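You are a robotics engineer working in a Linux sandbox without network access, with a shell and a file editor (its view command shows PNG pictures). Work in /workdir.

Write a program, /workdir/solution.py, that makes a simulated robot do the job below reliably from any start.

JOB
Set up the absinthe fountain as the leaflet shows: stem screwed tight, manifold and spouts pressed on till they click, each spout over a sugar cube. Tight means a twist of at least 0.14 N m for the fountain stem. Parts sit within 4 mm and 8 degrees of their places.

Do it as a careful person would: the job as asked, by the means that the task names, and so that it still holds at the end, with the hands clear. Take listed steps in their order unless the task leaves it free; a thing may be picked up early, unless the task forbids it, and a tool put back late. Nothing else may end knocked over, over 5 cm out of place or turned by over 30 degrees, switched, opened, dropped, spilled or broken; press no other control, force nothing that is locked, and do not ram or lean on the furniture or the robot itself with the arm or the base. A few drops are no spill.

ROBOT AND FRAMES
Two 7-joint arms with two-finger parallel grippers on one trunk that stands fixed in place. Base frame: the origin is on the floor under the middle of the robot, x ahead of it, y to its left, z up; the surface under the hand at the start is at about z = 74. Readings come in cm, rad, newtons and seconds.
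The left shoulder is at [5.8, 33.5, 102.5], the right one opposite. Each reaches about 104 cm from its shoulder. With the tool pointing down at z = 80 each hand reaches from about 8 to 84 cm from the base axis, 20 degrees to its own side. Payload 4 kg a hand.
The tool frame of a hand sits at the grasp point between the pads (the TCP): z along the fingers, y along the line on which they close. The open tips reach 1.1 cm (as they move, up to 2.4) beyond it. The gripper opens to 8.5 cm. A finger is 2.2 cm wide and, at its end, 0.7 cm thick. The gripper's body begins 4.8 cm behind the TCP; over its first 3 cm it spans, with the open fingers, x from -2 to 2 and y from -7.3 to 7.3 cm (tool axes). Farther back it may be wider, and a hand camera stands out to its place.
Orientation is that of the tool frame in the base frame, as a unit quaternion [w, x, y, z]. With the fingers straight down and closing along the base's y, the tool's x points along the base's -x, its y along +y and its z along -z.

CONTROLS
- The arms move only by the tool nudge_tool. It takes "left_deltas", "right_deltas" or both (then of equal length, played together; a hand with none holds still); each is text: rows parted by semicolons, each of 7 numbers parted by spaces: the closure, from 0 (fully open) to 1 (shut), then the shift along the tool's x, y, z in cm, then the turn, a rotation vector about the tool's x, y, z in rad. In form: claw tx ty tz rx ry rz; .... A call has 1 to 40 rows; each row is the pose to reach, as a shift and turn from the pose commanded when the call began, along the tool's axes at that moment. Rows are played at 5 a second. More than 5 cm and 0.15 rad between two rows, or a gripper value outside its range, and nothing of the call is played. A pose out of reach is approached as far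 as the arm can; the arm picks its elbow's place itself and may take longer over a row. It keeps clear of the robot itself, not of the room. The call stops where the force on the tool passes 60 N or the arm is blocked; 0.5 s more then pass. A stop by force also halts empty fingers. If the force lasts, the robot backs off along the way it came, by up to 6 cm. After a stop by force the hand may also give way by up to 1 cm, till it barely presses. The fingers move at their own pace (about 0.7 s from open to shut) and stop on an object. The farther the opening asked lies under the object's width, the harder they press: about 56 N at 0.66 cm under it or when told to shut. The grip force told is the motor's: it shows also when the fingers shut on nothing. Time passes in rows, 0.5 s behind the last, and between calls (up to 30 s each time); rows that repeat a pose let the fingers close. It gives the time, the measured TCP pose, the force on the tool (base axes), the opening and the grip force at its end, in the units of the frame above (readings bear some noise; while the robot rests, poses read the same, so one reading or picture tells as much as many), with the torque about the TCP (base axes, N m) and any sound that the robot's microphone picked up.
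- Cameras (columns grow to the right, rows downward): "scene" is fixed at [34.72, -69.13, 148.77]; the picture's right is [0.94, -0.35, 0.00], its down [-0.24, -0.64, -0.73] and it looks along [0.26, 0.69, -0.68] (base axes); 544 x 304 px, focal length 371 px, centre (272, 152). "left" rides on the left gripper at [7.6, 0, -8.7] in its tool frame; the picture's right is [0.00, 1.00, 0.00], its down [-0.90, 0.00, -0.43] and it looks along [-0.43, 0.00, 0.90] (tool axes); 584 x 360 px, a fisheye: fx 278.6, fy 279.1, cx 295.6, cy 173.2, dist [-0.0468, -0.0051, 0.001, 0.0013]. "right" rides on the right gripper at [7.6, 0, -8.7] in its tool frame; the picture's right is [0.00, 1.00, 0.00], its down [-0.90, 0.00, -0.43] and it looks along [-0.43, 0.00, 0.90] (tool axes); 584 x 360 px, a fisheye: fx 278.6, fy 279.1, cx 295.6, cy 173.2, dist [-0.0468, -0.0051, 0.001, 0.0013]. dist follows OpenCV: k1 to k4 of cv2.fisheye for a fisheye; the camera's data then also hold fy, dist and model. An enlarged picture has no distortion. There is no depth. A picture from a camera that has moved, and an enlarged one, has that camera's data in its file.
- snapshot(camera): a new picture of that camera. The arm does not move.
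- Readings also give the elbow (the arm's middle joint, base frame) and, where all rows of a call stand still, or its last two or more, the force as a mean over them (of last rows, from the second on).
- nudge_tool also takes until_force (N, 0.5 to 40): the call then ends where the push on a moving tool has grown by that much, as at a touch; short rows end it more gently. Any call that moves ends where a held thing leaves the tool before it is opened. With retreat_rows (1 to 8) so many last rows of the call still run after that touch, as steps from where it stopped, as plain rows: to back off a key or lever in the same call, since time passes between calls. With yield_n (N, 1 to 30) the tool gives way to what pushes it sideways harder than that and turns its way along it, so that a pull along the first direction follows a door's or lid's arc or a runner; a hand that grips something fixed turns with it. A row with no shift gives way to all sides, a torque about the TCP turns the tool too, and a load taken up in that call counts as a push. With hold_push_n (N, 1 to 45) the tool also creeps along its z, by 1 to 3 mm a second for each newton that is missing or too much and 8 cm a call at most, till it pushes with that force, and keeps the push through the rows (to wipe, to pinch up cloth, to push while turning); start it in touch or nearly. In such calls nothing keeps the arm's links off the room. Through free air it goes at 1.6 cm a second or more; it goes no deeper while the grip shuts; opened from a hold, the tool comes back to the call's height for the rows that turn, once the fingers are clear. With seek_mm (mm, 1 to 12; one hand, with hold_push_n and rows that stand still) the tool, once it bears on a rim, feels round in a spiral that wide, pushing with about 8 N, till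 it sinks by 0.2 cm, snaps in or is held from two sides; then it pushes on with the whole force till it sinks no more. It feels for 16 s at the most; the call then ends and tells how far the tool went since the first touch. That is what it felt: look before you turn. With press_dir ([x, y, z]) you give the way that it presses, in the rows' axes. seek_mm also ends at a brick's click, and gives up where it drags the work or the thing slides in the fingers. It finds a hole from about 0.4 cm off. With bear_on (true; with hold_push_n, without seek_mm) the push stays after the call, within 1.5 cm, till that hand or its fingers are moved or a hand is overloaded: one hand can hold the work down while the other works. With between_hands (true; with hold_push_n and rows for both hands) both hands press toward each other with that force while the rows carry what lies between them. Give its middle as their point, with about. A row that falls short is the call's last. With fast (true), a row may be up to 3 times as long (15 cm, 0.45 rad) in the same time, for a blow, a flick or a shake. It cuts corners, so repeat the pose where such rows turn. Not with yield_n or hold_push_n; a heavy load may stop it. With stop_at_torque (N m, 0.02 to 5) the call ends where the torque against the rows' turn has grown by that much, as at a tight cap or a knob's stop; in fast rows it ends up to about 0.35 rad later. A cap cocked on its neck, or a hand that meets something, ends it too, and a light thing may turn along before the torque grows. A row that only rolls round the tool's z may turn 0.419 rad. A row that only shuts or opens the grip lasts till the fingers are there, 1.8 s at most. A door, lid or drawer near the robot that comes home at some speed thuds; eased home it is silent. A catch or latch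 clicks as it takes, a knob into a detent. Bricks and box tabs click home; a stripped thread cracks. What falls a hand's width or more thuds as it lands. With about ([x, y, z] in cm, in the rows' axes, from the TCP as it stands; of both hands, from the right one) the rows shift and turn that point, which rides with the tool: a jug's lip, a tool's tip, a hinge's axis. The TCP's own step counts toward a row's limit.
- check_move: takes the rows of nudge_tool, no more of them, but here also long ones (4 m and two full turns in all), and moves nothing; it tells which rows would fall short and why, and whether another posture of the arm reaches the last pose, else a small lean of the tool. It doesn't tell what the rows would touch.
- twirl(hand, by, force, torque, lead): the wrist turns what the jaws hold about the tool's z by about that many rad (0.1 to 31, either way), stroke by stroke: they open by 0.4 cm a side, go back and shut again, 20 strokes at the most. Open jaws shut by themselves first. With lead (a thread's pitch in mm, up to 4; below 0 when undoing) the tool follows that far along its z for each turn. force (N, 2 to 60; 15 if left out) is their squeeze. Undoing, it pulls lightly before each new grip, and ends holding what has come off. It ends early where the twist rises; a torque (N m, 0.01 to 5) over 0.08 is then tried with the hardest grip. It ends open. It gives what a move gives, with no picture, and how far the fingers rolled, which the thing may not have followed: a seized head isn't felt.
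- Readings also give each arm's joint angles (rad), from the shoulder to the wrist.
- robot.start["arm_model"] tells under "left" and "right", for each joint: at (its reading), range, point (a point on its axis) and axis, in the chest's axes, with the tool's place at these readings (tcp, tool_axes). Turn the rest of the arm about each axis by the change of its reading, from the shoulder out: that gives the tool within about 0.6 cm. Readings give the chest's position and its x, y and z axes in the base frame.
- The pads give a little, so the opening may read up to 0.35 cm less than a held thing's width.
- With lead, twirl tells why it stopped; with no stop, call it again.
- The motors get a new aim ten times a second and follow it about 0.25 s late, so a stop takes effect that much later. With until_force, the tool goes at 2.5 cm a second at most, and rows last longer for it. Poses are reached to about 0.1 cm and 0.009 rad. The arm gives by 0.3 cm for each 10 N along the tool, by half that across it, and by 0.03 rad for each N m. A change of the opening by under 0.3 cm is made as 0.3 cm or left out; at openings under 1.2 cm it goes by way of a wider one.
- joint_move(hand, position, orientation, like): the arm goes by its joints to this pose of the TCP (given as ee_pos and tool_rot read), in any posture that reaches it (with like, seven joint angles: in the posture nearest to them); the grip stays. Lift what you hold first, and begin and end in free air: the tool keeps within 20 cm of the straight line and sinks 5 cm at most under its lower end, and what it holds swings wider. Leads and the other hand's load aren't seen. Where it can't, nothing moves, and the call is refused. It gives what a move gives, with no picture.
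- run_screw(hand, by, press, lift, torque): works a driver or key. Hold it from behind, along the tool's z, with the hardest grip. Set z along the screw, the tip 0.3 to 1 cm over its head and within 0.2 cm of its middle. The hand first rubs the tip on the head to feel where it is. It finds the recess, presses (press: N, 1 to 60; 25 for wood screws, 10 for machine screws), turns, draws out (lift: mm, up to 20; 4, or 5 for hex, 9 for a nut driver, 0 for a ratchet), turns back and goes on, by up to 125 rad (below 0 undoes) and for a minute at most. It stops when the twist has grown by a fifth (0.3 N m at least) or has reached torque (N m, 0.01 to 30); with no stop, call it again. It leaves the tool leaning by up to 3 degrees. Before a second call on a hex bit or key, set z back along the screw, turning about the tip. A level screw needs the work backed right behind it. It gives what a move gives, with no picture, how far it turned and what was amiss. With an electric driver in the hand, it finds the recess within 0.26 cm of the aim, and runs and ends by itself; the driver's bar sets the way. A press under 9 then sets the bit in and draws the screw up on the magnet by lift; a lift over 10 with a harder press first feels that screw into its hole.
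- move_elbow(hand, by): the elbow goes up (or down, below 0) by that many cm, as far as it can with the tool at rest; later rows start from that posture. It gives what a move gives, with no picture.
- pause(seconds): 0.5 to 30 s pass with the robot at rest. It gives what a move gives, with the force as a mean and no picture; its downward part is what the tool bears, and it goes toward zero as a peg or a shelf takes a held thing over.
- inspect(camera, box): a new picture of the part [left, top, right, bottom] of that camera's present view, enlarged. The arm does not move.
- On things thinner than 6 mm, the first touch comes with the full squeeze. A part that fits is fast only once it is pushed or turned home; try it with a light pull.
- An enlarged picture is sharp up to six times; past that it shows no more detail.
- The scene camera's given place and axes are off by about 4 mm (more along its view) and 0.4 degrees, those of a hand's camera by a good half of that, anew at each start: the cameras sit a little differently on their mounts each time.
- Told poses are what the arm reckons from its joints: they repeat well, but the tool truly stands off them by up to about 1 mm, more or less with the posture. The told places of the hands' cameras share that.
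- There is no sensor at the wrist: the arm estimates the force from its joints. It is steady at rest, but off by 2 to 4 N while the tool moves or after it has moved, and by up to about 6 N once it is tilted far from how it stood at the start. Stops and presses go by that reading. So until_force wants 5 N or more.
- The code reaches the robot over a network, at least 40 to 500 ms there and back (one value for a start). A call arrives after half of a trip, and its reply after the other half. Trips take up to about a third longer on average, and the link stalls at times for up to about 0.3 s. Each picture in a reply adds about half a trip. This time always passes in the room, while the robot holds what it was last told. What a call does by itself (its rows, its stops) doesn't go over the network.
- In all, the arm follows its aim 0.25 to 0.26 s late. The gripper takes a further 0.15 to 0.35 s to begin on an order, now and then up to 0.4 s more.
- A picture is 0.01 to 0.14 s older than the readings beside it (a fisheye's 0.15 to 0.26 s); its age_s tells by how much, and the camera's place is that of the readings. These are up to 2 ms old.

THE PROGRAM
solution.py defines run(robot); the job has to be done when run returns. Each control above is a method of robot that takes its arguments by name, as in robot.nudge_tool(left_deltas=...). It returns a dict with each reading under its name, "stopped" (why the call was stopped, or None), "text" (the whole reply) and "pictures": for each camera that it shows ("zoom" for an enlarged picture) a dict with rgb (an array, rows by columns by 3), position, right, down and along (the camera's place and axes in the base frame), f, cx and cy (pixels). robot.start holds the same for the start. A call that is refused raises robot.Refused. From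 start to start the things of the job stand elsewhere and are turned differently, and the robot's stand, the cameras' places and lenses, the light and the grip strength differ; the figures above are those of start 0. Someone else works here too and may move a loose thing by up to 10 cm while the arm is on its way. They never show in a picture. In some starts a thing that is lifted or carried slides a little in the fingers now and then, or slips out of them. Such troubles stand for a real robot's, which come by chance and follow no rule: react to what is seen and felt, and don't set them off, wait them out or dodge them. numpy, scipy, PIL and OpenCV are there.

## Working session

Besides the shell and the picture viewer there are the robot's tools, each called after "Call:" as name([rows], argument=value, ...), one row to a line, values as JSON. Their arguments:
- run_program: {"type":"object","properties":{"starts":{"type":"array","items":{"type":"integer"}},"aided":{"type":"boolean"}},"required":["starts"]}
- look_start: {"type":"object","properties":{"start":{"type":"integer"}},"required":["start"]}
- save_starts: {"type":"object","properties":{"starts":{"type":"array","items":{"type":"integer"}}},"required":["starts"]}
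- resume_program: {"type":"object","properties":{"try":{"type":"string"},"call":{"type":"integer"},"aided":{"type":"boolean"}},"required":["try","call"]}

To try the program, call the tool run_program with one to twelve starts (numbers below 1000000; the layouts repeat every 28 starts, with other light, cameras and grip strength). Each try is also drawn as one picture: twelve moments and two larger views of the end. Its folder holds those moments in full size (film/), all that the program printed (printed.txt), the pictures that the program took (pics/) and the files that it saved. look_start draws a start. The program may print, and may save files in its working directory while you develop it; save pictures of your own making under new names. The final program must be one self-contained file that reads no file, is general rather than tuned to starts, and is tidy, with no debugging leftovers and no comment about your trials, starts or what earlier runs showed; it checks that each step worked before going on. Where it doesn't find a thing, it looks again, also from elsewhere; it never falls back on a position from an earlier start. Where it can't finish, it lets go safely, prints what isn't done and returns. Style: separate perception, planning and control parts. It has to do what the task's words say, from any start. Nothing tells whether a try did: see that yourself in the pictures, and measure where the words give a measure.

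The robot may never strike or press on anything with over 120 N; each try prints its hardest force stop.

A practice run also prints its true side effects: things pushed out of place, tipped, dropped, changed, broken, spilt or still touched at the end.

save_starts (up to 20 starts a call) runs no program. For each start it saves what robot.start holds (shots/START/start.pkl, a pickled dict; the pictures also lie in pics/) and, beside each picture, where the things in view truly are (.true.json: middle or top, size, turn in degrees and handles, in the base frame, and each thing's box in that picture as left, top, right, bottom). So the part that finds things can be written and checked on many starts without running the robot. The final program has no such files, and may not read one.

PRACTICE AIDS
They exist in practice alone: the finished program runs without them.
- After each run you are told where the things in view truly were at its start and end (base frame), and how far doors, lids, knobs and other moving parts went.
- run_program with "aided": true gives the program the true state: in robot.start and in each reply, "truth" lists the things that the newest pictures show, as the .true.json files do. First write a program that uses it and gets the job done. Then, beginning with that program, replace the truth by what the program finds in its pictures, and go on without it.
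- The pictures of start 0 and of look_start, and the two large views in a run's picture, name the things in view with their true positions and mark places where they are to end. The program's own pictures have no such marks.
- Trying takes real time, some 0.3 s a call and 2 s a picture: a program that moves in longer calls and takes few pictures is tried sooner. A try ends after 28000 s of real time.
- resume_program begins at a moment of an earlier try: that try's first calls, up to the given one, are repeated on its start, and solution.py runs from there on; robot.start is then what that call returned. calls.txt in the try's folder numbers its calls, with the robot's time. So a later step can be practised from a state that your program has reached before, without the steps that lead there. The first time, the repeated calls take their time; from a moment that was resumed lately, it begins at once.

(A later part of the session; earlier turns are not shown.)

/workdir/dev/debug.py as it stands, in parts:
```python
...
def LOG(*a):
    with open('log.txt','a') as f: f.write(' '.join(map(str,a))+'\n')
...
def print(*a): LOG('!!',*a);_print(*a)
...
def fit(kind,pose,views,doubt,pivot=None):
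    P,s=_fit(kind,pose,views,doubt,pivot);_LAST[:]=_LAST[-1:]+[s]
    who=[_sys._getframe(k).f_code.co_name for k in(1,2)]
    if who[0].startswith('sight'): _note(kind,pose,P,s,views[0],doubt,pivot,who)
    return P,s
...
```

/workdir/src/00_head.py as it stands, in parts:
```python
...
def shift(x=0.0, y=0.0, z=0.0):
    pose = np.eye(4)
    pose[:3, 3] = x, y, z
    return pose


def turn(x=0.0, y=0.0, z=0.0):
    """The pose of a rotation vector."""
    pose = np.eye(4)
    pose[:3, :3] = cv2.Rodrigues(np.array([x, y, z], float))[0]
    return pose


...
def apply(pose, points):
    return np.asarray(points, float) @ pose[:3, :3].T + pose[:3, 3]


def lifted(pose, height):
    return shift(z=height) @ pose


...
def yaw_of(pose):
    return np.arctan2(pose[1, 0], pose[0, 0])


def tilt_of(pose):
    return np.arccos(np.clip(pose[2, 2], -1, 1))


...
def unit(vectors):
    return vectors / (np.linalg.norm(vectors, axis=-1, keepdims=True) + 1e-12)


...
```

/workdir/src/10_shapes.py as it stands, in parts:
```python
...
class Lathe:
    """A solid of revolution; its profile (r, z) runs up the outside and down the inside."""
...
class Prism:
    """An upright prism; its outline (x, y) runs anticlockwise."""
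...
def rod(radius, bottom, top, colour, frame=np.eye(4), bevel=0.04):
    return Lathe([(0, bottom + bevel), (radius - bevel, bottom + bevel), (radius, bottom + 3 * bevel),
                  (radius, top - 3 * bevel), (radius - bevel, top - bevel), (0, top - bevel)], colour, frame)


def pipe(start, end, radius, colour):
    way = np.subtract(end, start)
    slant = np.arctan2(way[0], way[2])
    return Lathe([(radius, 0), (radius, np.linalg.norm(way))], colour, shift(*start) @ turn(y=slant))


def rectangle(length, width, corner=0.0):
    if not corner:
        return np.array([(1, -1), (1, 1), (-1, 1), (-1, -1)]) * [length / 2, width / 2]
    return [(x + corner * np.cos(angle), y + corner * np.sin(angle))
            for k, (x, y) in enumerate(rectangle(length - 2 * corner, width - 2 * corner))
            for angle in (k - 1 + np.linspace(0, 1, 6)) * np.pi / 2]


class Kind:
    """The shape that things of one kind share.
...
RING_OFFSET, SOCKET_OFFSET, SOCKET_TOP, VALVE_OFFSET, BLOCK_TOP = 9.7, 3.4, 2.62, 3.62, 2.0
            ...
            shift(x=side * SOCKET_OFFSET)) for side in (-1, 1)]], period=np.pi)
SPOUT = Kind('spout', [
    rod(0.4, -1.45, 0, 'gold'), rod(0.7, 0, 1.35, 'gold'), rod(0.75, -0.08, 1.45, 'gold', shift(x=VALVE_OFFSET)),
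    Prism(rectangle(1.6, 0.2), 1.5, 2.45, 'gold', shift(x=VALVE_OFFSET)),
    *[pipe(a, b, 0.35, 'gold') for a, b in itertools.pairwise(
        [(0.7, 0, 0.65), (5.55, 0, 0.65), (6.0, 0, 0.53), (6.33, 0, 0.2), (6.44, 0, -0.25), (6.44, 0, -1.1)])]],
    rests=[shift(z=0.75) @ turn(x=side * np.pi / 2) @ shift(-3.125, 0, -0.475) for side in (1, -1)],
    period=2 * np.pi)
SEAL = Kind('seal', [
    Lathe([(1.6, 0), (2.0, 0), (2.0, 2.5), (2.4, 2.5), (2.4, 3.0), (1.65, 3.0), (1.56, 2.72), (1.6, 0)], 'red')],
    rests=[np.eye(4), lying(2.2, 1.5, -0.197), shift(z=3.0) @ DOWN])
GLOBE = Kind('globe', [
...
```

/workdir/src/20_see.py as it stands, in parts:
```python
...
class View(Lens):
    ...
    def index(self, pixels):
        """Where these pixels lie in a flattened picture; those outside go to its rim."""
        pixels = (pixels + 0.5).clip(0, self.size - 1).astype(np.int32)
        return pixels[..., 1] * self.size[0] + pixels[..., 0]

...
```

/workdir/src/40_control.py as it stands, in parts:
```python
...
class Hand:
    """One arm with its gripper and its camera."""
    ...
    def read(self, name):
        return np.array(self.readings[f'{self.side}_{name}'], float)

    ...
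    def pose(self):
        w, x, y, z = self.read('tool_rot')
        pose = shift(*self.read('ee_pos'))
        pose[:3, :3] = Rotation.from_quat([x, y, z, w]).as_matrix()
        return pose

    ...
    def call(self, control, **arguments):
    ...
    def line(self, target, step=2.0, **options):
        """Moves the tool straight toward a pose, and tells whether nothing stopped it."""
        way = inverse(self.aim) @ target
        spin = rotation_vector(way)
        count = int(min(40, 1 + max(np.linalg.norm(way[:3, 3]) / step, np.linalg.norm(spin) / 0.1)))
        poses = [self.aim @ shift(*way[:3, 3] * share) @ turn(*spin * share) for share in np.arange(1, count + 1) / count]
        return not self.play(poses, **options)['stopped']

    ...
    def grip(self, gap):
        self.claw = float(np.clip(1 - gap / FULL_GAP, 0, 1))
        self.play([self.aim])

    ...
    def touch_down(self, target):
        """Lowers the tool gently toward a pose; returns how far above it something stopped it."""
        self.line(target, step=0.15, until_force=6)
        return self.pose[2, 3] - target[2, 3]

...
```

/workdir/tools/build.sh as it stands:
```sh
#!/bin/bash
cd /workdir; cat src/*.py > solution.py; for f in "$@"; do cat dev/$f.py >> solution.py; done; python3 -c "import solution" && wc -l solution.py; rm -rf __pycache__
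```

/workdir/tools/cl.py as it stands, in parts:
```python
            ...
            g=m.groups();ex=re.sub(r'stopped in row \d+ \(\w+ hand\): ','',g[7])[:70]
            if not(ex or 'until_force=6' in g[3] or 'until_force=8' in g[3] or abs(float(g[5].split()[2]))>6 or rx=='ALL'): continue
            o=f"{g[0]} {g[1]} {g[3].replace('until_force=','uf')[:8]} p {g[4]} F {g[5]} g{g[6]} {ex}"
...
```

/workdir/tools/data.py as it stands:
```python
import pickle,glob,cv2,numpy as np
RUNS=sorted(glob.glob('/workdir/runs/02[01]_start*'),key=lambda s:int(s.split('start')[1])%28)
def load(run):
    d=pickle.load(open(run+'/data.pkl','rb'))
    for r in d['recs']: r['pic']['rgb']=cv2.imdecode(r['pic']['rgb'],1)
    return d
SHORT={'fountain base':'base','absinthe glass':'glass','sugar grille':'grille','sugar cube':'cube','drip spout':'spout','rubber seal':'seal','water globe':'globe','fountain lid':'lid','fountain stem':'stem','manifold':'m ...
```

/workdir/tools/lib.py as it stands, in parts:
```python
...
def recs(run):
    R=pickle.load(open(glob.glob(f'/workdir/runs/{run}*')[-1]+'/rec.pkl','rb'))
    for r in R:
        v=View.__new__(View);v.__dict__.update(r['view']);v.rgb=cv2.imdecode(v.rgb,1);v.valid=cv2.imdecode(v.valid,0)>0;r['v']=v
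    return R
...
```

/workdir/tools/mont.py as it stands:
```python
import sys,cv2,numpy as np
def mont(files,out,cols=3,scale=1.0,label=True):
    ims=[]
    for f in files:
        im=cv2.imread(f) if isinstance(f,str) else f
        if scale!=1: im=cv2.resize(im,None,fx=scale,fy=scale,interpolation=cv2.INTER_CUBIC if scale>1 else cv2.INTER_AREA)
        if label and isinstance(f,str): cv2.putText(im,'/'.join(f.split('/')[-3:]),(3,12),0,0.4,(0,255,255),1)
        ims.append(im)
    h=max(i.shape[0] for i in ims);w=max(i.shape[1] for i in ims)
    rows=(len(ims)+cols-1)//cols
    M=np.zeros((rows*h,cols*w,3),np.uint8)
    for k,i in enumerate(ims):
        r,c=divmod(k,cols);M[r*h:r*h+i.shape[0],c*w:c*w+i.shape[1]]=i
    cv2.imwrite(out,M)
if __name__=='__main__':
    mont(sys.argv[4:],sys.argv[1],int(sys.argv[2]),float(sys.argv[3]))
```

```bash
cd /workdir && grep -v '^ \|^#.*snapshot' runs/030_start2/log.txt | sed 's/stopped in row [0-9]* (left hand): //; s/nudge //; s/until_force=/uf/' | cut -c1-170; for s in 2 5 11 29; do tools/cl.py 024_start$s seal 5 'uf6|sight/|/held' | tail -5; done
```

```text
#1 743.2 l  p=46.02 16.68 97.14 F=1.3 0.1 0.4 g=1.09/24.3 
#2 745.8 l uf6 p=46.07 16.70 96.10 F=3.1 0.9 -1.0 g=1.09/25.0 UNTIL
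#3 747.2 l uf16 p=46.06 16.70 96.05 F=0.3 2.0 8.1 g=1.09/24.6 
== {'seal': ([46.9, 18.3, 92.9], 1), 'fold': ([46.9, 18.3, 89.3], 0)}
#5 748.6 l uf16 p=46.06 16.68 95.73 F=-0.3 0.6 12.5 g=1.09/24.0 
== {'seal': ([46.9, 18.3, 92.6], 1), 'fold': ([46.9, 18.3, 89.3], 0)}
#7 750.1 l uf16 p=46.00 16.62 95.28 F=-0.2 -0.8 17.2 g=1.09/24.2 
== {'seal': ([46.9, 18.3, 92.2], 3), 'fold': ([46.9, 18.3, 89.3], 0)}
#9 751.5 l uf16 p=46.01 16.61 94.69 F=-2.4 -1.6 19.1 g=1.09/24.6 
== {'seal': ([46.9, 18.3, 91.6], 4), 'fold': ([46.9, 18.3, 89.3], 0)}
#11 753.0 l uf16 p=46.00 16.62 94.60 F=-4.8 -0.2 29.5 g=1.09/24.6 
== {'seal': ([46.9, 18.3, 91.6], 4), 'fold': ([46.9, 18.3, 89.3], 0)}
#13 754.4 l  p=45.97 16.65 94.59 F=3.4 -1.5 1.5 g=1.09/24.7 
#14 755.5 l  p=45.76 16.45 94.60 F=-0.8 -3.9 2.2 g=2.24/0.0 
== {'seal': ([46.8, 18.5, 91.6], 3), 'fold': ([46.8, 18.5, 89.4], 1)}
#16 757.2 l  p=45.78 16.70 102.73 F=1.1 0.6 0.2 g=2.27/0.1 
== {'seal': ([46.9, 18.3, 91.6], 1), 'fold': ([46.8, 18.3, 89.3], 0)}
438 r uf6 p 46.12 17.19 96.44 F 1.3 -0.5 1.5 g0.76/4.4 UNTIL
440 insert/held seal .47(.41 .42/.47) mv .16 -.13 -.23 1.9 t2.0 |d .49 -.55 -.36 t179 z92.5
442 r uf6 p 45.78 17.31 96.46 F 0.7 0.0 0.8 g0.76/5.2 UNTIL
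444 insert/held seal .48(.41 .48/.49) mv .22 -.10 .01 .0 t.2 |d .71 -.65 -.26 t179 z92.7
539 insert/held seal .51(.42 .47/.51) mv -.10 -.09 -.53 .4 t.5 |d .44 -.00 -.62 t177 z95.3
803 insert/held seal .85(.54 .78/.85) mv .05 .06 .09 2.9 t2.8 |d -.06 -.11 -.12 t4 z95.3
805 l uf6 p 69.27 13.65 96.14 F 1.1 0.2 1.7 g1.11/22.5 UNTIL
807 insert/held seal .84(.52 .77/.84) mv .05 -.04 -.07 2.0 t1.7 |d -.06 -.05 -.15 t2 z92.4
809 l uf6 p 69.28 13.76 96.22 F 1.1 1.1 2.9 g1.11/22.3 UNTIL
811 insert/held seal .84(.67 .84/.85) mv .00 -.03 .01 .0 t.1 |d -.09 -.13 -.13 t2 z92.5
615 insert/held seal .82(.50 .77/.82) mv .01 .11 .05 .8 t.6 |d .03 .08 -.04 t1 z95.4
617 l uf6 p 58.73 3.70 96.08 F 0.1 -3.5 0.5 g1.15/23.6 UNTIL
619 insert/held seal .82(.62 .74/.82) mv -.01 -.02 -.09 .1 t.3 |d .11 .07 -.04 t1 z92.4
621 l uf6 p 58.75 3.69 96.40 F 0.6 -0.5 1.8 g1.15/23.3 UNTIL
623 insert/held seal .79(.63 .79/.80) mv .04 -.01 .01 .0 t.5 |d .09 .03 -.02 t0 z92.5
1057 insert/held seal .78(.60 .74/.78) mv -.01 -.04 -.10 .2 t.3 |d -.22 -.13 -.12 t1 z95.4
1059 r uf6 p 55.20 5.29 96.33 F -1.3 0.5 0.5 g1.08/32.7 UNTIL
1061 insert/held seal .73(.51 .73/.75) mv -.04 .05 -.00 .0 t.3 |d -.26 -.07 -.17 t1 z92.5
1063 r uf6 p 55.36 5.25 96.40 F -2.2 1.0 0.4 g1.08/32.4 UNTIL
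1065 insert/held seal .76(.61 .76/.76) mv .04 -.01 .01 .0 t.3 |d -.20 -.07 -.06 t1 z92.5
```

```bash
cd /workdir && grep -n -i 'seal' dev/q2.py | head; cat > dev/e3.py <<'EOF'

def T(h,name='rubber seal'):
    r=h.call('snapshot',camera=h.side)
    return [np.array(t['centre']+[t['tilt']]) for t in r['truth'] if t['name']==name][0]
def run(robot):
    rd=dict(robot.start);h=Hand(robot,'left',rd);h.claw=1-0.7/8.5
    P=h.pose;off=P[:3,3]-T(h)[:3];off[2]=0;off=unit(off)*1.75
    h.line(lifted(P,3));P[:3,3]=50,2,100;h.line(P);P[2,3]=79.5;h.line(P)
    h.touch_down(lifted(P,-1.5));h.line(h.pose);z=h.pose[2,3]
    for g,dip in((None,0),(0.7,.3),(0.7,.3),(1.0,0),(1.0,0),(1.0,.3),(1.15,0),(0.7,0),(0.7,.3)):
        if g:
            P[:3,3]=T(h)[:3]+off;P[2,3]=z+2;h.line(P);P[2,3]=z;h.line(P,step=.5);h.grip(g)
            h.line(lifted(P,1));a=T(h);h.touch_down(lifted(P,-.15));f=(h.gap,h.read('gripper_force'))
        else: a=T(h);f=0
        h.grip(2.3);b=T(h)
        if dip: h.line(lifted(h.aim,-dip),step=.15)
        c=T(h)
        h.line(lifted(h.aim,2.5));d=T(h)
        LOG('==',g,dip,f,a,b-a,c-a,d-a)
        if d[2]>75.7:
            h.line(lifted(h.aim,-2.0));h.line(lifted(h.aim,-.9),step=.15);c=T(h);h.line(lifted(h.aim,2.9));LOG('== strip',c-a,T(h)-a)
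EOF
tools/build.sh debug e3
```

```text
23:    TRUTH(R,'rubber seal');R.line(lifted(G,6));TRUTH(R,'rubber seal');zoom(R,[40,-8.8,82],5);R.line(G);R.grip(2.3);R.line(lifted(G,8));TRUTH(R,'rubber seal')
1847 solution.py
```

Call:
resume_program(try="024_start2", call=293, aided=true)

```text
start 2: the program ran to its end; ended at 834 s after 117 calls; force stops 0; side effects: none; picture: runs/031_start2/film.png
truly, at the start (base frame, cm): fountain base middle [46.9, 18.4, 75.5], turned 5.0 degrees; absinthe glass middle [43.0, 36.5, 78.4], turned -150.0 degrees; sugar grille middle [75.9, 23.2, 74.8], turned -31.0 degrees; sugar cube middle [73.0, -5.6, 76.8], turned -97.0 degrees; absinthe glass middle [60.9, 63.2, 78.4], turned 105.0 degrees; sugar grille middle [55.5, 38.5, 74.8], turned 51.0 degrees; sugar cube middle [73.0, -9.4, 76.8], turned -83.0 degrees; drip spout middle [78.9, 0.4, 74.7], turned -104.0 degrees; drip spout middle [39.4, -7.3, 74.7], turned 111.0 degrees; rubber seal middle [49.9, -17.9, 75.5], turned -144.0 degrees; water globe middle [69.1, -30.8, 79.5], turned 30.0 degrees; fountain lid middle [46.1, -30.8, 76.0], turned -6.0 degrees; fountain stem middle [70.4, 9.4, 75.6], turned 107.0 degrees; manifold middle [57.3, -2.5, 76.5], turned -30.0 degrees; spout block middle [71.8, -7.5, 75.0], turned -90.0 degrees
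truly, at the end (base frame, cm): fountain base middle [46.8, 18.3, 75.5], turned 5.0 degrees; absinthe glass middle [43.0, 36.5, 78.4], turned -150.0 degrees; sugar grille middle [75.9, 23.2, 74.8], turned -31.0 degrees; sugar cube middle [73.0, -5.6, 76.8], turned -97.0 degrees; absinthe glass middle [60.9, 63.2, 78.4], turned 105.0 degrees; sugar grille middle [55.5, 38.5, 74.8], turned 51.0 degrees; sugar cube middle [73.0, -9.4, 76.8], turned -83.0 degrees; drip spout middle [40.4, 17.7, 90.0], turned -174.0 degrees; drip spout middle [53.3, 19.0, 90.0], turned 6.0 degrees; rubber seal middle [51.8, 5.0, 75.5], turned -129.0 degrees; water globe middle [69.1, -30.8, 79.5], turned 30.0 degrees; fountain lid middle [46.1, -30.8, 76.0], turned -6.0 degrees; fountain stem middle [46.8, 18.3, 82.0], turned 111.0 degrees; manifold middle [46.8, 18.3, 89.3], turned 6.0 degrees; spout block middle [71.8, -7.5, 75.0], turned -90.0 degrees; fountain leaflet middle [92.9, 15.0, 87.3], turned -90.0 degrees
```

```bash
cd /workdir && grep '^==\|Error' runs/031_start2/log.txt | sed 's/  */ /g'
```

```text
== None 0 0 [50.9 3.6 75.5 0. ] [0.3 0.5 0.1 1. ] [0.3 0.5 0.1 1. ] [0.3 0.5 2.5 1. ]
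== strip [0.2 0.5 0. 0. ] [0.2 0.5 0. 0. ]
== 0.7 0.3 (1.04, array(24.)) [51.2 4.1 76.5 0. ] [ 0. 0.1 -1. 0. ] [ 0. 0.1 -1. 0. ] [ 0. 0.1 -1. 0. ]
== 0.7 0.3 (1.09, array(23.6)) [51.2 4.2 76.4 0. ] [ 0.1 0. -0.9 0. ] [ 0.1 0. -0.9 0. ] [ 0.1 0. -0.9 0. ]
== 1.0 0 (1.04, array(3.3)) [51.3 4.2 76.5 0. ] [ 0. 0. -1. 0.] [ 0. 0. -1. 0.] [ 0. 0. -1. 0.]
== 1.0 0 (1.09, array(0.9)) [51.3 4.3 76.5 0. ] [ 0. 0. -1. 0.] [ 0. 0. -1. 0.] [ 0. 0. -1. 0.]
== 1.0 0.3 (1.09, array(5.)) [51.3 4.3 76.5 1. ] [ 0.1 0.1 -1. -1. ] [ 0.1 0.1 -1. -1. ] [ 0.1 0.1 -1. -1. ]
== 1.15 0 (1.12, array(0.1)) [51.4 4.5 75.5 0. ] [0. 0. 0. 0.] [0. 0. 0. 0.] [0. 0. 0. 0.]
== 0.7 0 (1.09, array(24.5)) [51.4 4.6 76.6 0. ] [ 0.3 0.3 -1.1 0. ] [ 0.3 0.3 -1.1 0. ] [ 0.3 0.3 -1.1 0. ]
== 0.7 0.3 (1.04, array(24.1)) [51.7 5. 76.5 0. ] [ 0.1 0. -1. 0. ] [ 0.1 0. -1. 0. ] [ 0.1 0. -1. 0. ]
```

```bash
cd /workdir; tools/cl.py 024_start5 spout 45 | cut -c1-150 | head -64; cat tmp/sp2.py
```

```text
== plan spout 58.1 6.2 74.8 R1.0 w2.53 tilt 0 meet L3.2 w1.4 tilt 0 final 71.0 18.3 89.5
145 pick/ spou .60(.42) mv -.06 .11 .00 .6 t9.0 |d .23 .02 .05 t90 z73.9
148 pick/betw spou .60(.54) mv -.05 -.01 .00 .3 t9.0 |d .18 .00 .05 t90 z73.9
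150 pick/betw spou .59(.52) mv .01 -.05 .00 1.0 t9.0 |d .19 .05 .05 t89 z73.9
154 hand_o/held spou .61(.44 .52/.61) mv .27 .19 -.04 3.8 t.5 |d .21 .11 -.11 t2 z88.5
159 hand_o/offe spou .69(.32 .69/.72) mv -.19 -.12 .00 .0 t.4 |d .03 -.12 -.10 t2 z88.6
165 hand_o/held spou .67(.58 .64/.67) mv .06 -.05 -.25 .4 t.2 |d .08 -.11 -.35 t2 z88.6
170 sight_/ mani .75(.64) mv .05 .06 .00 .4 t.0 |d -.10 -.00 .05 t0 z86.8
172 insert/held spou .63(.59 .63/.63) mv -.01 -.10 -.00 .1 t.1 |d -.10 -.28 -.35 t2 z94.3
174 l uf6 p 71.25 18.97 93.52 F -0.7 0.1 1.6 g1.35/40.4 UNTIL
176 insert/held spou .63(.55 .63/.66) mv -.03 .04 .00 .1 t.0 |d -.13 -.20 -.29 t1 z9.3
178 l uf6 p 71.25 18.92 93.50 F -2.0 1.0 1.5 g1.35/40.8 UNTIL
180 insert/held spou .64(.59 .64/.67) mv .02 .00 .00 .2 t.1 |d -.11 -.16 -.28 t1 z9.3
182 l uf6 p 71.30 19.09 93.51 F 0.1 -0.5 3.0 g1.35/40.5 UNTIL
184 insert/held spou .65(.57 .61/.65) mv .02 -.09 -.22 2.6 t2.5 |d -.09 -.25 -.65 t1 z9.3
186 l uf6 p 71.15 18.79 93.50 F -1.4 0.1 1.7 g1.35/40.2 UNTIL
188 insert/held spou .64(.52 .64/.64) mv -.02 .07 .00 .2 t.2 |d -.10 -.20 -.55 t2 z9.5
190 l uf6 p 71.16 18.94 93.53 F -0.2 -0.3 2.9 g1.35/40.7 UNTIL
192 insert/held spou .63(.56 .63/.64) mv .02 -.02 -.00 .0 t.3 |d -.05 -.20 -.63 t2 z9.5
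194 l uf6 p 70.96 18.84 93.51 F 0.0 -1.1 2.0 g1.35/40.9 UNTIL
196 insert/held spou .63(.57 .63/.63) mv -.02 .02 .00 .0 t.2 |d -.12 -.15 -.56 t2 z9.6
198 l uf6 p 71.33 18.74 93.51 F 1.1 -0.8 2.5 g1.35/40.7 UNTIL
200 insert/held spou .63(.61 .63/.63) mv -.01 -.00 -.00 .1 t.3 |d -.09 -.19 -.57 t2 z9.6
202 l uf6 p 71.29 18.92 93.52 F 0.5 -2.5 2.9 g1.35/40.4 UNTIL
204 insert/held spou .62(.61 .62/.63) mv .01 -.02 -.00 .2 t.2 |d -.08 -.17 -.56 t2 z9.5
206 l uf6 p 71.22 19.15 93.52 F 0.6 -2.9 2.0 g1.35/40.6 UNTIL
208 insert/held spou .65(.60 .65/.64) mv -.00 -.05 -.00 .0 t.2 |d -.14 -.19 -.59 t1 z9.6
210 l uf6 p 71.17 18.59 92.41 F -0.5 -1.0 0.1 g1.35/40.4 
211 l uf6 p 71.20 18.64 92.26 F -0.9 -1.0 1.4 g1.35/40.2 UNTIL
213 l  p 71.21 18.66 92.24 F -3.4 -0.3 10.7 g1.35/40.2 
214 l  p 71.19 18.66 92.23 F -2.0 -0.5 14.7 g1.35/40.6 
215 l  p 71.19 18.66 92.22 F -3.7 -0.1 19.6 g1.35/40.6 
216 l  p 71.16 18.66 92.11 F -5.6 0.3 22.3 g1.35/40.3 heard: snap
220 verify/ngs spou .66(.58 .66/.66) mv -.07 -.10 .00 .2 t.0 |d -.14 -.15 -.01 t0 z88.1
== plan spout 78.9 -15.1 74.8 R1.8 w7.49 tilt 15 > R2.0 w7.49 tilt 15 relay 36.9 0.5 74.8
224 pick/ spou .56(.27) mv -.42 .27 .00 .3 t9.0 |d .31 -.05 .05 t90 z73.9
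227 pick/betw spou .57(.53) mv -.03 -.01 .00 .4 t9.0 |d .28 -.06 .05 t90 z73.9
229 pick/betw spou .57(.54) mv .02 -.01 .00 .1 t9.0 |d .30 -.07 .05 t90 z73.9
232 put_do/held spou .63(.38 .63/.64) mv .11 -.14 -.04 .7 t9.1 |d .26 .06 -.08 t90 z8.0
234 r uf6 p 39.81 0.46 75.86 F 0.8 1.7 3.9 g7.45/47.0 
== plan spout 39.9 -0.0 74.8 R0.1 w2.53 tilt 0 meet L3.8 w1.4 tilt 10 final 70.1 11.6 89.5
239 pick/ spou .61(.55) mv -.00 .03 .00 .6 t9.0 |d .30 .03 .05 t90 z73.9
242 pick/betw spou .57(.52) mv -.03 .00 .00 .2 t9.0 |d .27 .03 .05 t90 z73.9
244 pick/betw spou .59(.50) mv -.01 .06 .00 .2 t9.0 |d .25 .09 .05 t90 z73.9
248 hand_o/held spou .64(.49 .58/.64) mv .42 .18 .01 .6 t.6 |d .34 .22 -.15 t0 z94.6
252 hand_o/offe spou .62(.25 .62/.64) mv -.21 -.28 .00 .0 t.0 |d .06 -.04 -.06 t1 z94.5
258 hand_o/held spou .67(.45 .67/.69) mv -.12 -.07 .02 .3 t.1 |d -.06 -.01 -.05 t1 z94.5
262 sight_/ mani .75(.70) mv .03 -.02 .00 1.8 t.0 |d -.07 -.02 .05 t0 z86.8
264 insert/held spou .70(.50 .66/.70) mv -.06 .04 -.13 1.1 t.6 |d -.10 -.03 -.28 t1 z94.1
266 l uf6 p 70.11 11.57 92.26 F -1.6 0.5 2.2 g1.35/37.6 
267 l uf6 p 70.13 11.56 92.21 F -0.9 0.7 2.2 g1.35/38.3 UNTIL
268 l  p 70.10 11.54 92.20 F -0.2 1.5 6.5 g1.35/38.1 
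269 l  p 70.14 11.54 92.18 F -1.4 1.3 11.3 g1.35/38.4 
270 l  p 70.13 11.58 92.07 F -2.0 0.7 15.0 g1.35/38.0 heard: snap
274 verify/ngs spou .70(.49 .70/.71) mv .05 -.02 .00 .1 t.0 |d -.06 -.08 -.01 t0 z88.1
exec(open('tools/lib.py').read())
def make(p):
    pr,hr,ht,hb,vr,vb,vt,vx,tl,tt,tz,nx,br,tip,pz=[p[k] for k in 'pr hr ht hb vr vb vt vx tl tt tz nx br tip pz'.split()]
    arc=[(nx-br+br*np.sin(a),0,pz-br+br*np.cos(a)) for a in np.linspace(0,np.pi/2,4)]
    ball=Lathe([(pr*np.sin(a),-pr*np.cos(a)) for a in np.linspace(0,np.pi,7)],'gold',shift(*arc[-1])@turn(x=np.pi/2))
    return Kind('spout',[rod(0.4,-1.45,0,'gold'),
      Lathe([(0,0.04),(hr,0.04),(hr,ht-hb),(hr-hb*p['hk'],ht),(0,ht)],'gold'),
      Lathe([(0,vb),(vr,vb),(vr,vt),(0,vt+0.08)],'gold',shift(x=vx)),
      Prism(rectangle(tl,tt),1.45,tz,'gold',shift(x=vx)),ball,
      *[pipe(a,b,pr,'gold') for a,b in itertools.pairwise([(0.7,0,pz),*arc,(nx,0,tip)])]],rests=SPOUT.rests,period=2*np.pi)
p=dict(pr=.31,hr=.68,ht=1.3,hb=.12,hk=1.0,vr=.73,vb=0.0,vt=1.35,vx=3.62,tl=1.55,tt=.24,tz=2.42,nx=6.44,br=.9,tip=-1.1,pz=.65)
data=[]
for s in (29,2,5,11):
    for r in recs(f'024_start{s}'):
        if r['kind']!='spout' or r['s']<0.45: continue
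        if r['who'][1]=='verify':
            P=shift(*r['P'][:2,3],r['pose'][2,3]-0.02)@turn(z=yaw_of(r['P']));P=fit(SPOUT,P,[r['v']],[.15,.15,0,0,0,.02])[0];data.append([r['v'],P,2.0])
        elif r['who']==['sight','pick'] and tilt_of(r['P'])>1: data.append([r['v'],r['P'],1.0])
print(len(data))
rng=np.random.default_rng(0);CH=rng.normal(size=(150,6))*[.02,.02,0,0,0,.004];CH[0]=0
def total(k,upd=False):
    t=0
    for d in data:
        v,P,w=d;pv=shift(*apply(P,SPOUT.middle));sc=judge(k,P,[v],pv,CH);t+=w*np.sort(sc)[-4:].mean()
        if upd: d[1]=nudged(P,pv,CH[sc.argmax()])
    return t/sum(d[2] for d in data)
if __name__=='__main__':
    print('old',total(SPOUT));t0=time.time()
    for it in range(4):
        total(make(p),True);best=total(make(p))
        for key in p:
            for d in (-1,1):
                while True:
                    q=dict(p);q[key]=round(p[key]+d*(0.02 if key in('pr','hr','vr','tt') else 0.3 if key=='hk' else 0.04),3);s=total(make(q))
                    if s>best+0.0007: best,p=s,q
                    else: break
        print(round(best,3),p,round(time.time()-t0),flush=True)
```

```bash
cd /workdir && python3 - <<'EOF'
s=open('src/10_shapes.py').read()
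a=s.index("SPOUT = Kind('spout'");b=s.index("    rests=[shift(z=0.75) @ turn(x=side")
s=s[:a]+'''SPOUT = Kind('spout', [
    rod(0.4, -1.45, 0, 'gold'),
    Lathe([(0, 0.04), (0.68, 0.04), (0.68, 1.14), (0.6, 1.26), (0, 1.26)], 'gold'),
    Lathe([(0, 0), (0.75, 0), (0.75, 1.35), (0, 1.43)], 'gold', shift(x=VALVE_OFFSET)),
    Prism(rectangle(1.51, 0.24), 1.45, 2.42, 'gold', shift(x=VALVE_OFFSET)),
    Lathe([(0.33 * np.sin(angle), -0.33 * np.cos(angle)) for angle in np.linspace(0, np.pi, 7)], 'gold',
          shift(6.4, 0, -0.13) @ turn(x=np.pi / 2)),
    *[pipe(a, b, 0.33, 'gold') for a, b in itertools.pairwise(
        [(0.7, 0, 0.65), (5.62, 0, 0.65), (6.01, 0, 0.55), (6.3, 0, 0.26), (6.4, 0, -0.13), (6.4, 0, -1.1)])]],
'''+s[b:]
open('src/10_shapes.py','w').write(s)
EOF
tools/build.sh; cat tools/lib.py; cat > tmp/sp3.py <<'EOF'
exec(open('tools/lib.py').read())
for s in (29,2,5,11):
    last=None
    for r in recs(f'024_start{s}'):
        if r['kind']!='spout' or not r['truth'] or not r['n']: continue
        if r['who'][1] not in('insert','hand_over','verify'): continue
        if r['who']==last: continue
        last=r['who']
        t=min(r['truth'],key=lambda t:np.linalg.norm(apply(r['P'],(3.125,0,.475))-t['centre']))
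        if t['tilt']>10: continue
        P=r['P'].copy();P=shift(*P[:3,3])@turn(z=yaw_of(P));P[2,3]+=t['centre'][2]-apply(P,(3.125,0,.475))[2]
        v=r['v'];piv=r['pivot']
        P0,s0=fit(SPOUT,P,[v],[.15,.15,0,0,0,.02])
        P1,s1=fit(SPOUT,P0,[v],[0.2,0.1,0.18,0.012,0.06,.015] if r['who'][0]=='sight_held' else [.3,.3,.3,.04,.04,.02],piv)
        print(s,r['n'],r['who'][1][:6],r['who'][0][6:10],f'{s0:.2f} {s1:.2f}','dhead',(P1-P0)[:3,3].round(2),'tilt',np.degrees(tilt_of(P1)).round(1),t['tilt'],'dxy',(apply(P0,(3.125,0,.475))-t['centre'])[:2].round(2))
EOF
python3 tmp/sp3.py
```

```text
1755 solution.py
import sys,time;sys.path[:0]=['/workdir/tools']
from data import *
from mont import mont
for _f in ('00_head','10_shapes','20_see','30_plan','35_grasps'): exec(compile(open(f'/workdir/src/{_f}.py').read(),f'/workdir/src/{_f}.py','exec'))
np.set_printoptions(precision=2,suppress=True,linewidth=200)
KINDS={k.name:k for k in (BASE,STEM,GLASS,GRILLE,CUBE,MANIFOLD,SPOUT,SEAL,GLOBE,LID,BLOCK,LEAFLET)}
def true_pose(t):
    k=KINDS[SHORT[t['name']]];z=76 if k is CUBE else TABLE
    return k,shift(*t['centre'][:2],z)@turn(z=np.radians(t['yaw']))@k.rests[0]
def view_of(r,err=np.eye(4)): return View(r['pic'],r['tool'],err,apply(r['tool'],finger_shells(r['gap'])))
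def draw(view,kind,pose,im=None,scale=1,col=(0,0,255)):
    if im is None:
        im=view.rgb[:,:,::-1].copy();im[~view.valid]//=2
        if scale!=1: im=cv2.resize(im,None,fx=scale,fy=scale,interpolation=cv2.INTER_CUBIC)
    P,T,W=kind.edges(pose,view.eye)
    for u,w in zip((view.project(P)+0.5)*scale-0.5,W): cv2.circle(im,(int(u[0]*16),int(u[1]*16)),14,col if w>0.6 else (255,128,0),-1,cv2.LINE_AA,4)
    return im
def doubt_of(k,s=0.35,a=0.08): return [s,s,0,0,0,a if k.period or abs(k.rests[0][2,2])<0.9 else 0]
def fits(name):
    for o in pickle.load(open('/workdir/tmp/fits.pkl','rb')):
        if o['kind']==name:
            o['r']['pic']['rgb']=cv2.imdecode(o['r']['pic']['rgb'],1);o['v']=view_of(o['r'],o['E']);yield o
def recs(run):
    R=pickle.load(open(glob.glob(f'/workdir/runs/{run}*')[-1]+'/rec.pkl','rb'))
    for r in R:
        v=View.__new__(View);v.__dict__.update(r['view']);v.rgb=cv2.imdecode(v.rgb,1);v.valid=cv2.imdecode(v.valid,0)>0;r['v']=v
    return R
def remask(v,gap):
    pic=dict(f=v.focal[0],cx=v.centre[0],cy=v.centre[1],rgb=v.rgb,right=v.pose[:3,0],down=v.pose[:3,1],along=v.pose[:3,2],position=v.pose[:3,3])
    return View(pic,v.tool,np.eye(4),apply(v.tool,finger_shells(gap)))
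29 175 hand_o held 0.54 0.65 dhead [-0.17 -0.18  0.09] tilt 0.5 1 dxy [0.15 0.36]
29 180 hand_o offe 0.70 0.73 dhead [-0.01 -0.01 -0.1 ] tilt 5.0 1 dxy [-0.01 -0.04]
29 186 hand_o held 0.65 0.67 dhead [ 0.03  0.02 -0.1 ] tilt 0.7 2 dxy [0.02 0.04]
29 192 insert held 0.64 0.70 dhead [0.02 0.02 0.16] tilt 2.9 4 dxy [-0.03 -0.01]
29 476 verify ngs 0.71 0.73 dhead [0.01 0.01 0.06] tilt 0.8 0 dxy [-0.17 -0.05]
29 493 hand_o held 0.61 0.64 dhead [-0.02 -0.02  0.06] tilt 0.5 1 dxy [-0.04  0.17]
29 498 hand_o offe 0.70 0.70 dhead [-0.01  0.   -0.02] tilt 2.4 1 dxy [0.04 0.03]
29 504 hand_o held 0.67 0.70 dhead [-0.01 -0.    0.04] tilt 1.2 1 dxy [ 0.07 -0.  ]
29 510 insert held 0.65 0.71 dhead [-0.01 -0.06  0.18] tilt 3.0 4 dxy [0.07 0.01]
29 522 verify ngs 0.73 0.72 dhead [-0.   -0.    0.02] tilt 0.3 0 dxy [ 0.04 -0.04]
2 150 hand_o held 0.59 0.67 dhead [-0.02 -0.02 -0.01] tilt 0.7 1 dxy [ 0.06 -0.16]
2 155 hand_o offe 0.72 0.74 dhead [ 0.03 -0.   -0.11] tilt 1.6 1 dxy [-0.17  0.04]
2 161 hand_o held 0.71 0.70 dhead [ 0.07 -0.01 -0.05] tilt 1.0 1 dxy [-0.17  0.02]
2 166 insert held 0.65 0.67 dhead [-0.11 -0.01 -0.05] tilt 2.8 2 dxy [0.01 0.03]
2 188 verify ngs 0.72 0.74 dhead [-0.06  0.01 -0.1 ] tilt 1.1 0 dxy [-0.03 -0.  ]
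2 226 hand_o held 0.54 0.62 dhead [ 0.01 -0.03 -0.1 ] tilt 0.4 0 dxy [0.07 0.07]
2 230 hand_o offe 0.68 0.71 dhead [0.07 0.03 0.34] tilt 2.7 1 dxy [ 0.19 -0.05]
2 236 hand_o held 0.73 0.75 dhead [0.01 0.02 0.05] tilt 0.5 1 dxy [ 0.23 -0.11]
2 267 insert held 0.68 0.73 dhead [-0.01  0.    0.09] tilt 3.4 4 dxy [-0.04 -0.05]
2 276 verify ngs 0.71 0.71 dhead [ 0.02 -0.   -0.04] tilt 0.8 0 dxy [-0.05  0.02]
5 154 hand_o held 0.48 0.67 dhead [-0.14 -0.08 -0.09] tilt 0.9 2 dxy [0.26 0.17]
5 159 hand_o offe 0.76 0.77 dhead [ 0.01  0.02 -0.01] tilt 1.7 2 dxy [-0.06 -0.09]
5 165 hand_o held 0.70 0.72 dhead [ 0.07 -0.02 -0.12] tilt 0.6 2 dxy [-0.07 -0.06]
5 172 insert held 0.67 0.68 dhead [ 0.   -0.05 -0.1 ] tilt 0.6 2 dxy [-0.08 -0.14]
5 220 verify ngs 0.72 0.71 dhead [-0.02 -0.01 -0.04] tilt 1.3 0 dxy [-0.13 -0.09]
5 248 hand_o held 0.48 0.65 dhead [-0.07 -0.07 -0.1 ] tilt 0.3 0 dxy [0.31 0.21]
5 252 hand_o offe 0.76 0.74 dhead [-0.    0.01  0.19] tilt 1.4 1 dxy [-0.07 -0.05]
5 258 hand_o held 0.74 0.74 dhead [ 0.02  0.   -0.01] tilt 0.8 1 dxy [-0.07  0.  ]
5 264 insert held 0.71 0.74 dhead [ 0.03  0.04 -0.1 ] tilt 1.5 1 dxy [-0.11 -0.07]
5 274 verify ngs 0.78 0.76 dhead [ 0.02 -0.01  0.01] tilt 1.0 0 dxy [-0.05 -0.05]
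11 163 hand_o held 0.59 0.62 dhead [-0.   -0.02  0.02] tilt 0.6 1 dxy [-0.17  0.07]
11 168 hand_o offe 0.71 0.71 dhead [-0.01 -0.02 -0.03] tilt 1.2 0 dxy [ 0.06 -0.04]
11 174 hand_o held 0.72 0.74 dhead [ 0.02 -0.   -0.11] tilt 0.6 1 dxy [0.06 0.07]
11 181 insert held 0.65 0.68 dhead [-0.   -0.05 -0.03] tilt 1.7 2 dxy [0.09 0.12]
11 203 verify ngs 0.74 0.74 dhead [-0.   -0.01  0.02] tilt 0.6 0 dxy [0.11 0.1 ]
11 245 hand_o held 0.49 0.67 dhead [ 0.02  0.08 -0.1 ] tilt 0.3 1 dxy [ 0.02 -0.12]
11 249 hand_o offe 0.69 0.69 dhead [-0.01  0.01  0.06] tilt 0.8 1 dxy [-0.12  0.03]
11 255 hand_o held 0.72 0.73 dhead [0.   0.01 0.04] tilt 0.8 1 dxy [-0.13  0.  ]
11 261 insert held 0.75 0.75 dhead [0.   0.   0.02] tilt 0.3 1 dxy [-0.09 -0.01]
11 273 verify ngs 0.73 0.73 dhead [ 0.01 -0.01  0.07] tilt 0.8 0 dxy [-0.14  0.04]
```

```bash
cd /workdir && grep -n -B12 -A4 'no clear way' runs/024_start2/log.txt | cut -c1-150 | head -24; cat tmp/pl.py; ls runs/024_start2; sed -n '238,240p' runs/024_start2/calls.txt | cut -c1-400
```

```text
214-#225 601.5 l joint  p=43.18 -17.48 97.27 F=1.5 0.9 1.2 g=2.52/39.4 
215-#226    hand_over/sight_held spout s=0.59 (was 0.57 0.59/0.62) moved -0.02 -0.00 0.01 0.4deg c=43.06 -19.35 96.49 tilt=0.6 yaw=11.5 | TRUE d=0.06 
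216-#227 603.0 l nudge  p=43.17 -17.49 97.27 F=1.5 1.2 0.8 g=2.52/39.3 
217-#228 604.3 r nudge  p=33.00 -46.01 106.01 F=0.3 1.1 -1.5 g=2.77/0.1 
218-#229 613.3 r joint  p=40.39 -19.93 106.72 F=1.3 -1.3 0.5 g=2.77/0.1 
219-#230    hand_over/sight_offered spout s=0.65 (was 0.35 0.58/0.65) moved 0.18 -0.05 -0.00 5.4deg c=43.23 -19.40 96.48 tilt=5.5 yaw=11.6 | TRUE d=0.
220-#231 614.8 r nudge  p=41.08 -20.36 103.64 F=0.6 1.0 -0.5 g=2.77/0.0 
221-#232 617.4 r nudge until_force=9 p=40.82 -20.09 98.91 F=2.4 -0.2 -1.5 g=2.77/0.1 
222-#233 618.7 r nudge  p=40.81 -20.08 98.91 F=2.2 1.1 -1.5 g=1.37/38.8 
223-#234 619.9 l nudge  p=43.18 -17.51 97.27 F=1.7 1.1 2.3 g=4.56/0.1 
224-#235 621.5 l nudge  p=41.64 -9.64 97.27 F=1.5 1.1 2.6 g=4.56/0.0 
225-#236    hand_over/sight_held spout s=0.65 (was 0.50 0.60/0.65) moved -0.12 -0.05 -0.03 2.5deg c=43.10 -19.47 96.45 tilt=3.3 yaw=12.2 | TRUE d=0.10
226:!! Setback: the left arm finds no clear way.
227-#237 623.6 l nudge  p=41.62 -9.66 97.24 F=1.7 1.0 2.9 g=8.51/0.1 
228-#238 625.2 l joint  p=41.65 -9.56 105.29 F=1.4 2.5 2.2 g=8.51/0.0 
229-#239 628.8 l joint  p=60.59 7.03 99.54 F=2.1 0.1 0.1 g=8.51/0.0 
230-#240 635.8 l joint  p=64.36 32.77 101.13 F=1.4 1.5 0.8 g=8.51/0.0 
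exec(open('tools/lib.py').read())
st=pickle.load(open('shots/1/start.pkl','rb'))
arms=[Kinematics(st['arm_model'][s],st['chest position']) for s in('left','right')];nm={arms[0]:'L',arms[1]:'R'}
for idx in map(int,sys.argv[1].split(',')):
    d=load(RUNS[idx]);things=[Thing(*true_pose(t)) for t in d['things'] if t['name'] in SHORT]
    B=[t for t in things if t.kind is BASE][0].pose;print(RUNS[idx][-7:],B[:2,3],round(np.degrees(yaw_of(B))),end=': ')
    H=turn(z=np.pi)
    for k,g in((STEM,shift(z=1.8)),(GLASS,shift(9.7,0,1.2)),(GLASS,shift(-9.7,0,1.2)),(GRILLE,shift(9.7,0,9.3)),(GRILLE,shift(-9.7,0,9.3)),(CUBE,shift(9.7,0,10)),(CUBE,shift(-9.7,0,10)),(MANIFOLD,shift(z=12.85)),(SPOUT,shift(3.4,0,15.5)),(SPOUT,H@shift(3.4,0,15.5)),(SEAL,shift(z=15.4)),(GLOBE,shift(z=16.65)),(LID,shift(z=26.85))):
        th=[t for t in things if t.kind is k and not t.fitted][0];t0=time.time();o=''
        try:
            for _ in range(3):
                T=plan_transfer(arms,th,B@g,Space([t for t in things if t is not th]),Counter());th.pose=T.place.pose
                o+=f'{nm[T.pick.arm]}{T.pick.cost:.1f}'+(f'x{T.meeting[1].cost:.1f}' if T.meeting else '>')+f'{nm[T.place.arm]}{T.place.cost:.1f} '
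                if T.final: break
        except Trouble as e: o+='!!!'+str(e)
        th.pose=B@g;th.fitted=True;dt=time.time()-t0;print(k.name[:3],o+(f'[{dt:.0f}s]' if dt>3 else ''),end='|',flush=True)
    print()
calls.txt
film
film.png
log.txt
pics
printed.txt
rec.pkl
solution.py
v0069.jpg
v0072.jpg
v0074.jpg
v0079.jpg
v0083.jpg
v0089.jpg
v0092.jpg
v0093.jpg
v0095.jpg
v0103.jpg
v0108.jpg
v0111.jpg
v0113.jpg
v0116.jpg
v0117.jpg
v0119.jpg
v0126.jpg
v0137.jpg
v0141.jpg
v0144.jpg
v0146.jpg
v0150.jpg
v0155.jpg
v0161.jpg
v0164.jpg
v0166.jpg
v0170.jpg
v0174.jpg
v0178.jpg
v0188.jpg
v0190.jpg
v0194.jpg
v0199.jpg
v0202.jpg
v0204.jpg
v0210.jpg
v0217.jpg
v0220.jpg
v0222.jpg
v0226.jpg
v0230.jpg
v0236.jpg
v0245.jpg
v0255.jpg
v0258.jpg
v0260.jpg
v0265.jpg
v0267.jpg
v0276.jpg
v0278.jpg
v0281.jpg
v0284.jpg
v0286.jpg
v0290.jpg
v0292.jpg
v0296.jpg
v0300.jpg
v0304.jpg
v0308.jpg
v0312.jpg
v0316.jpg
v0320.jpg
v0324.jpg
v0328.jpg
v0332.jpg
v0336.jpg
v0340.jpg
v0344.jpg
v0348.jpg
v0352.jpg
v0356.jpg
v0360.jpg
v0364.jpg
v0368.jpg
v0376.jpg
v0385.jpg
v0402.jpg
v0405.jpg
v0425.jpg
v0428.jpg
v0430.jpg
v0434.jpg
v0436.jpg
v0440.jpg
v0444.jpg
v0448.jpg
v0452.jpg
v0456.jpg
v0460.jpg
v0464.jpg
v0468.jpg
v0472.jpg
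v0476.jpg
v0480.jpg
v0484.jpg
v0488.jpg
v0492.jpg
v0496.jpg
v0500.jpg
v0504.jpg
v0508.jpg
v0512.jpg
v0521.jpg
v0528.jpg
v0531.jpg
v0533.jpg
v0537.jpg
v0539.jpg
v0556.jpg
v0559.jpg
238 625.2 s joint_move
239 628.8 s joint_move
240 635.8 s joint_move
```

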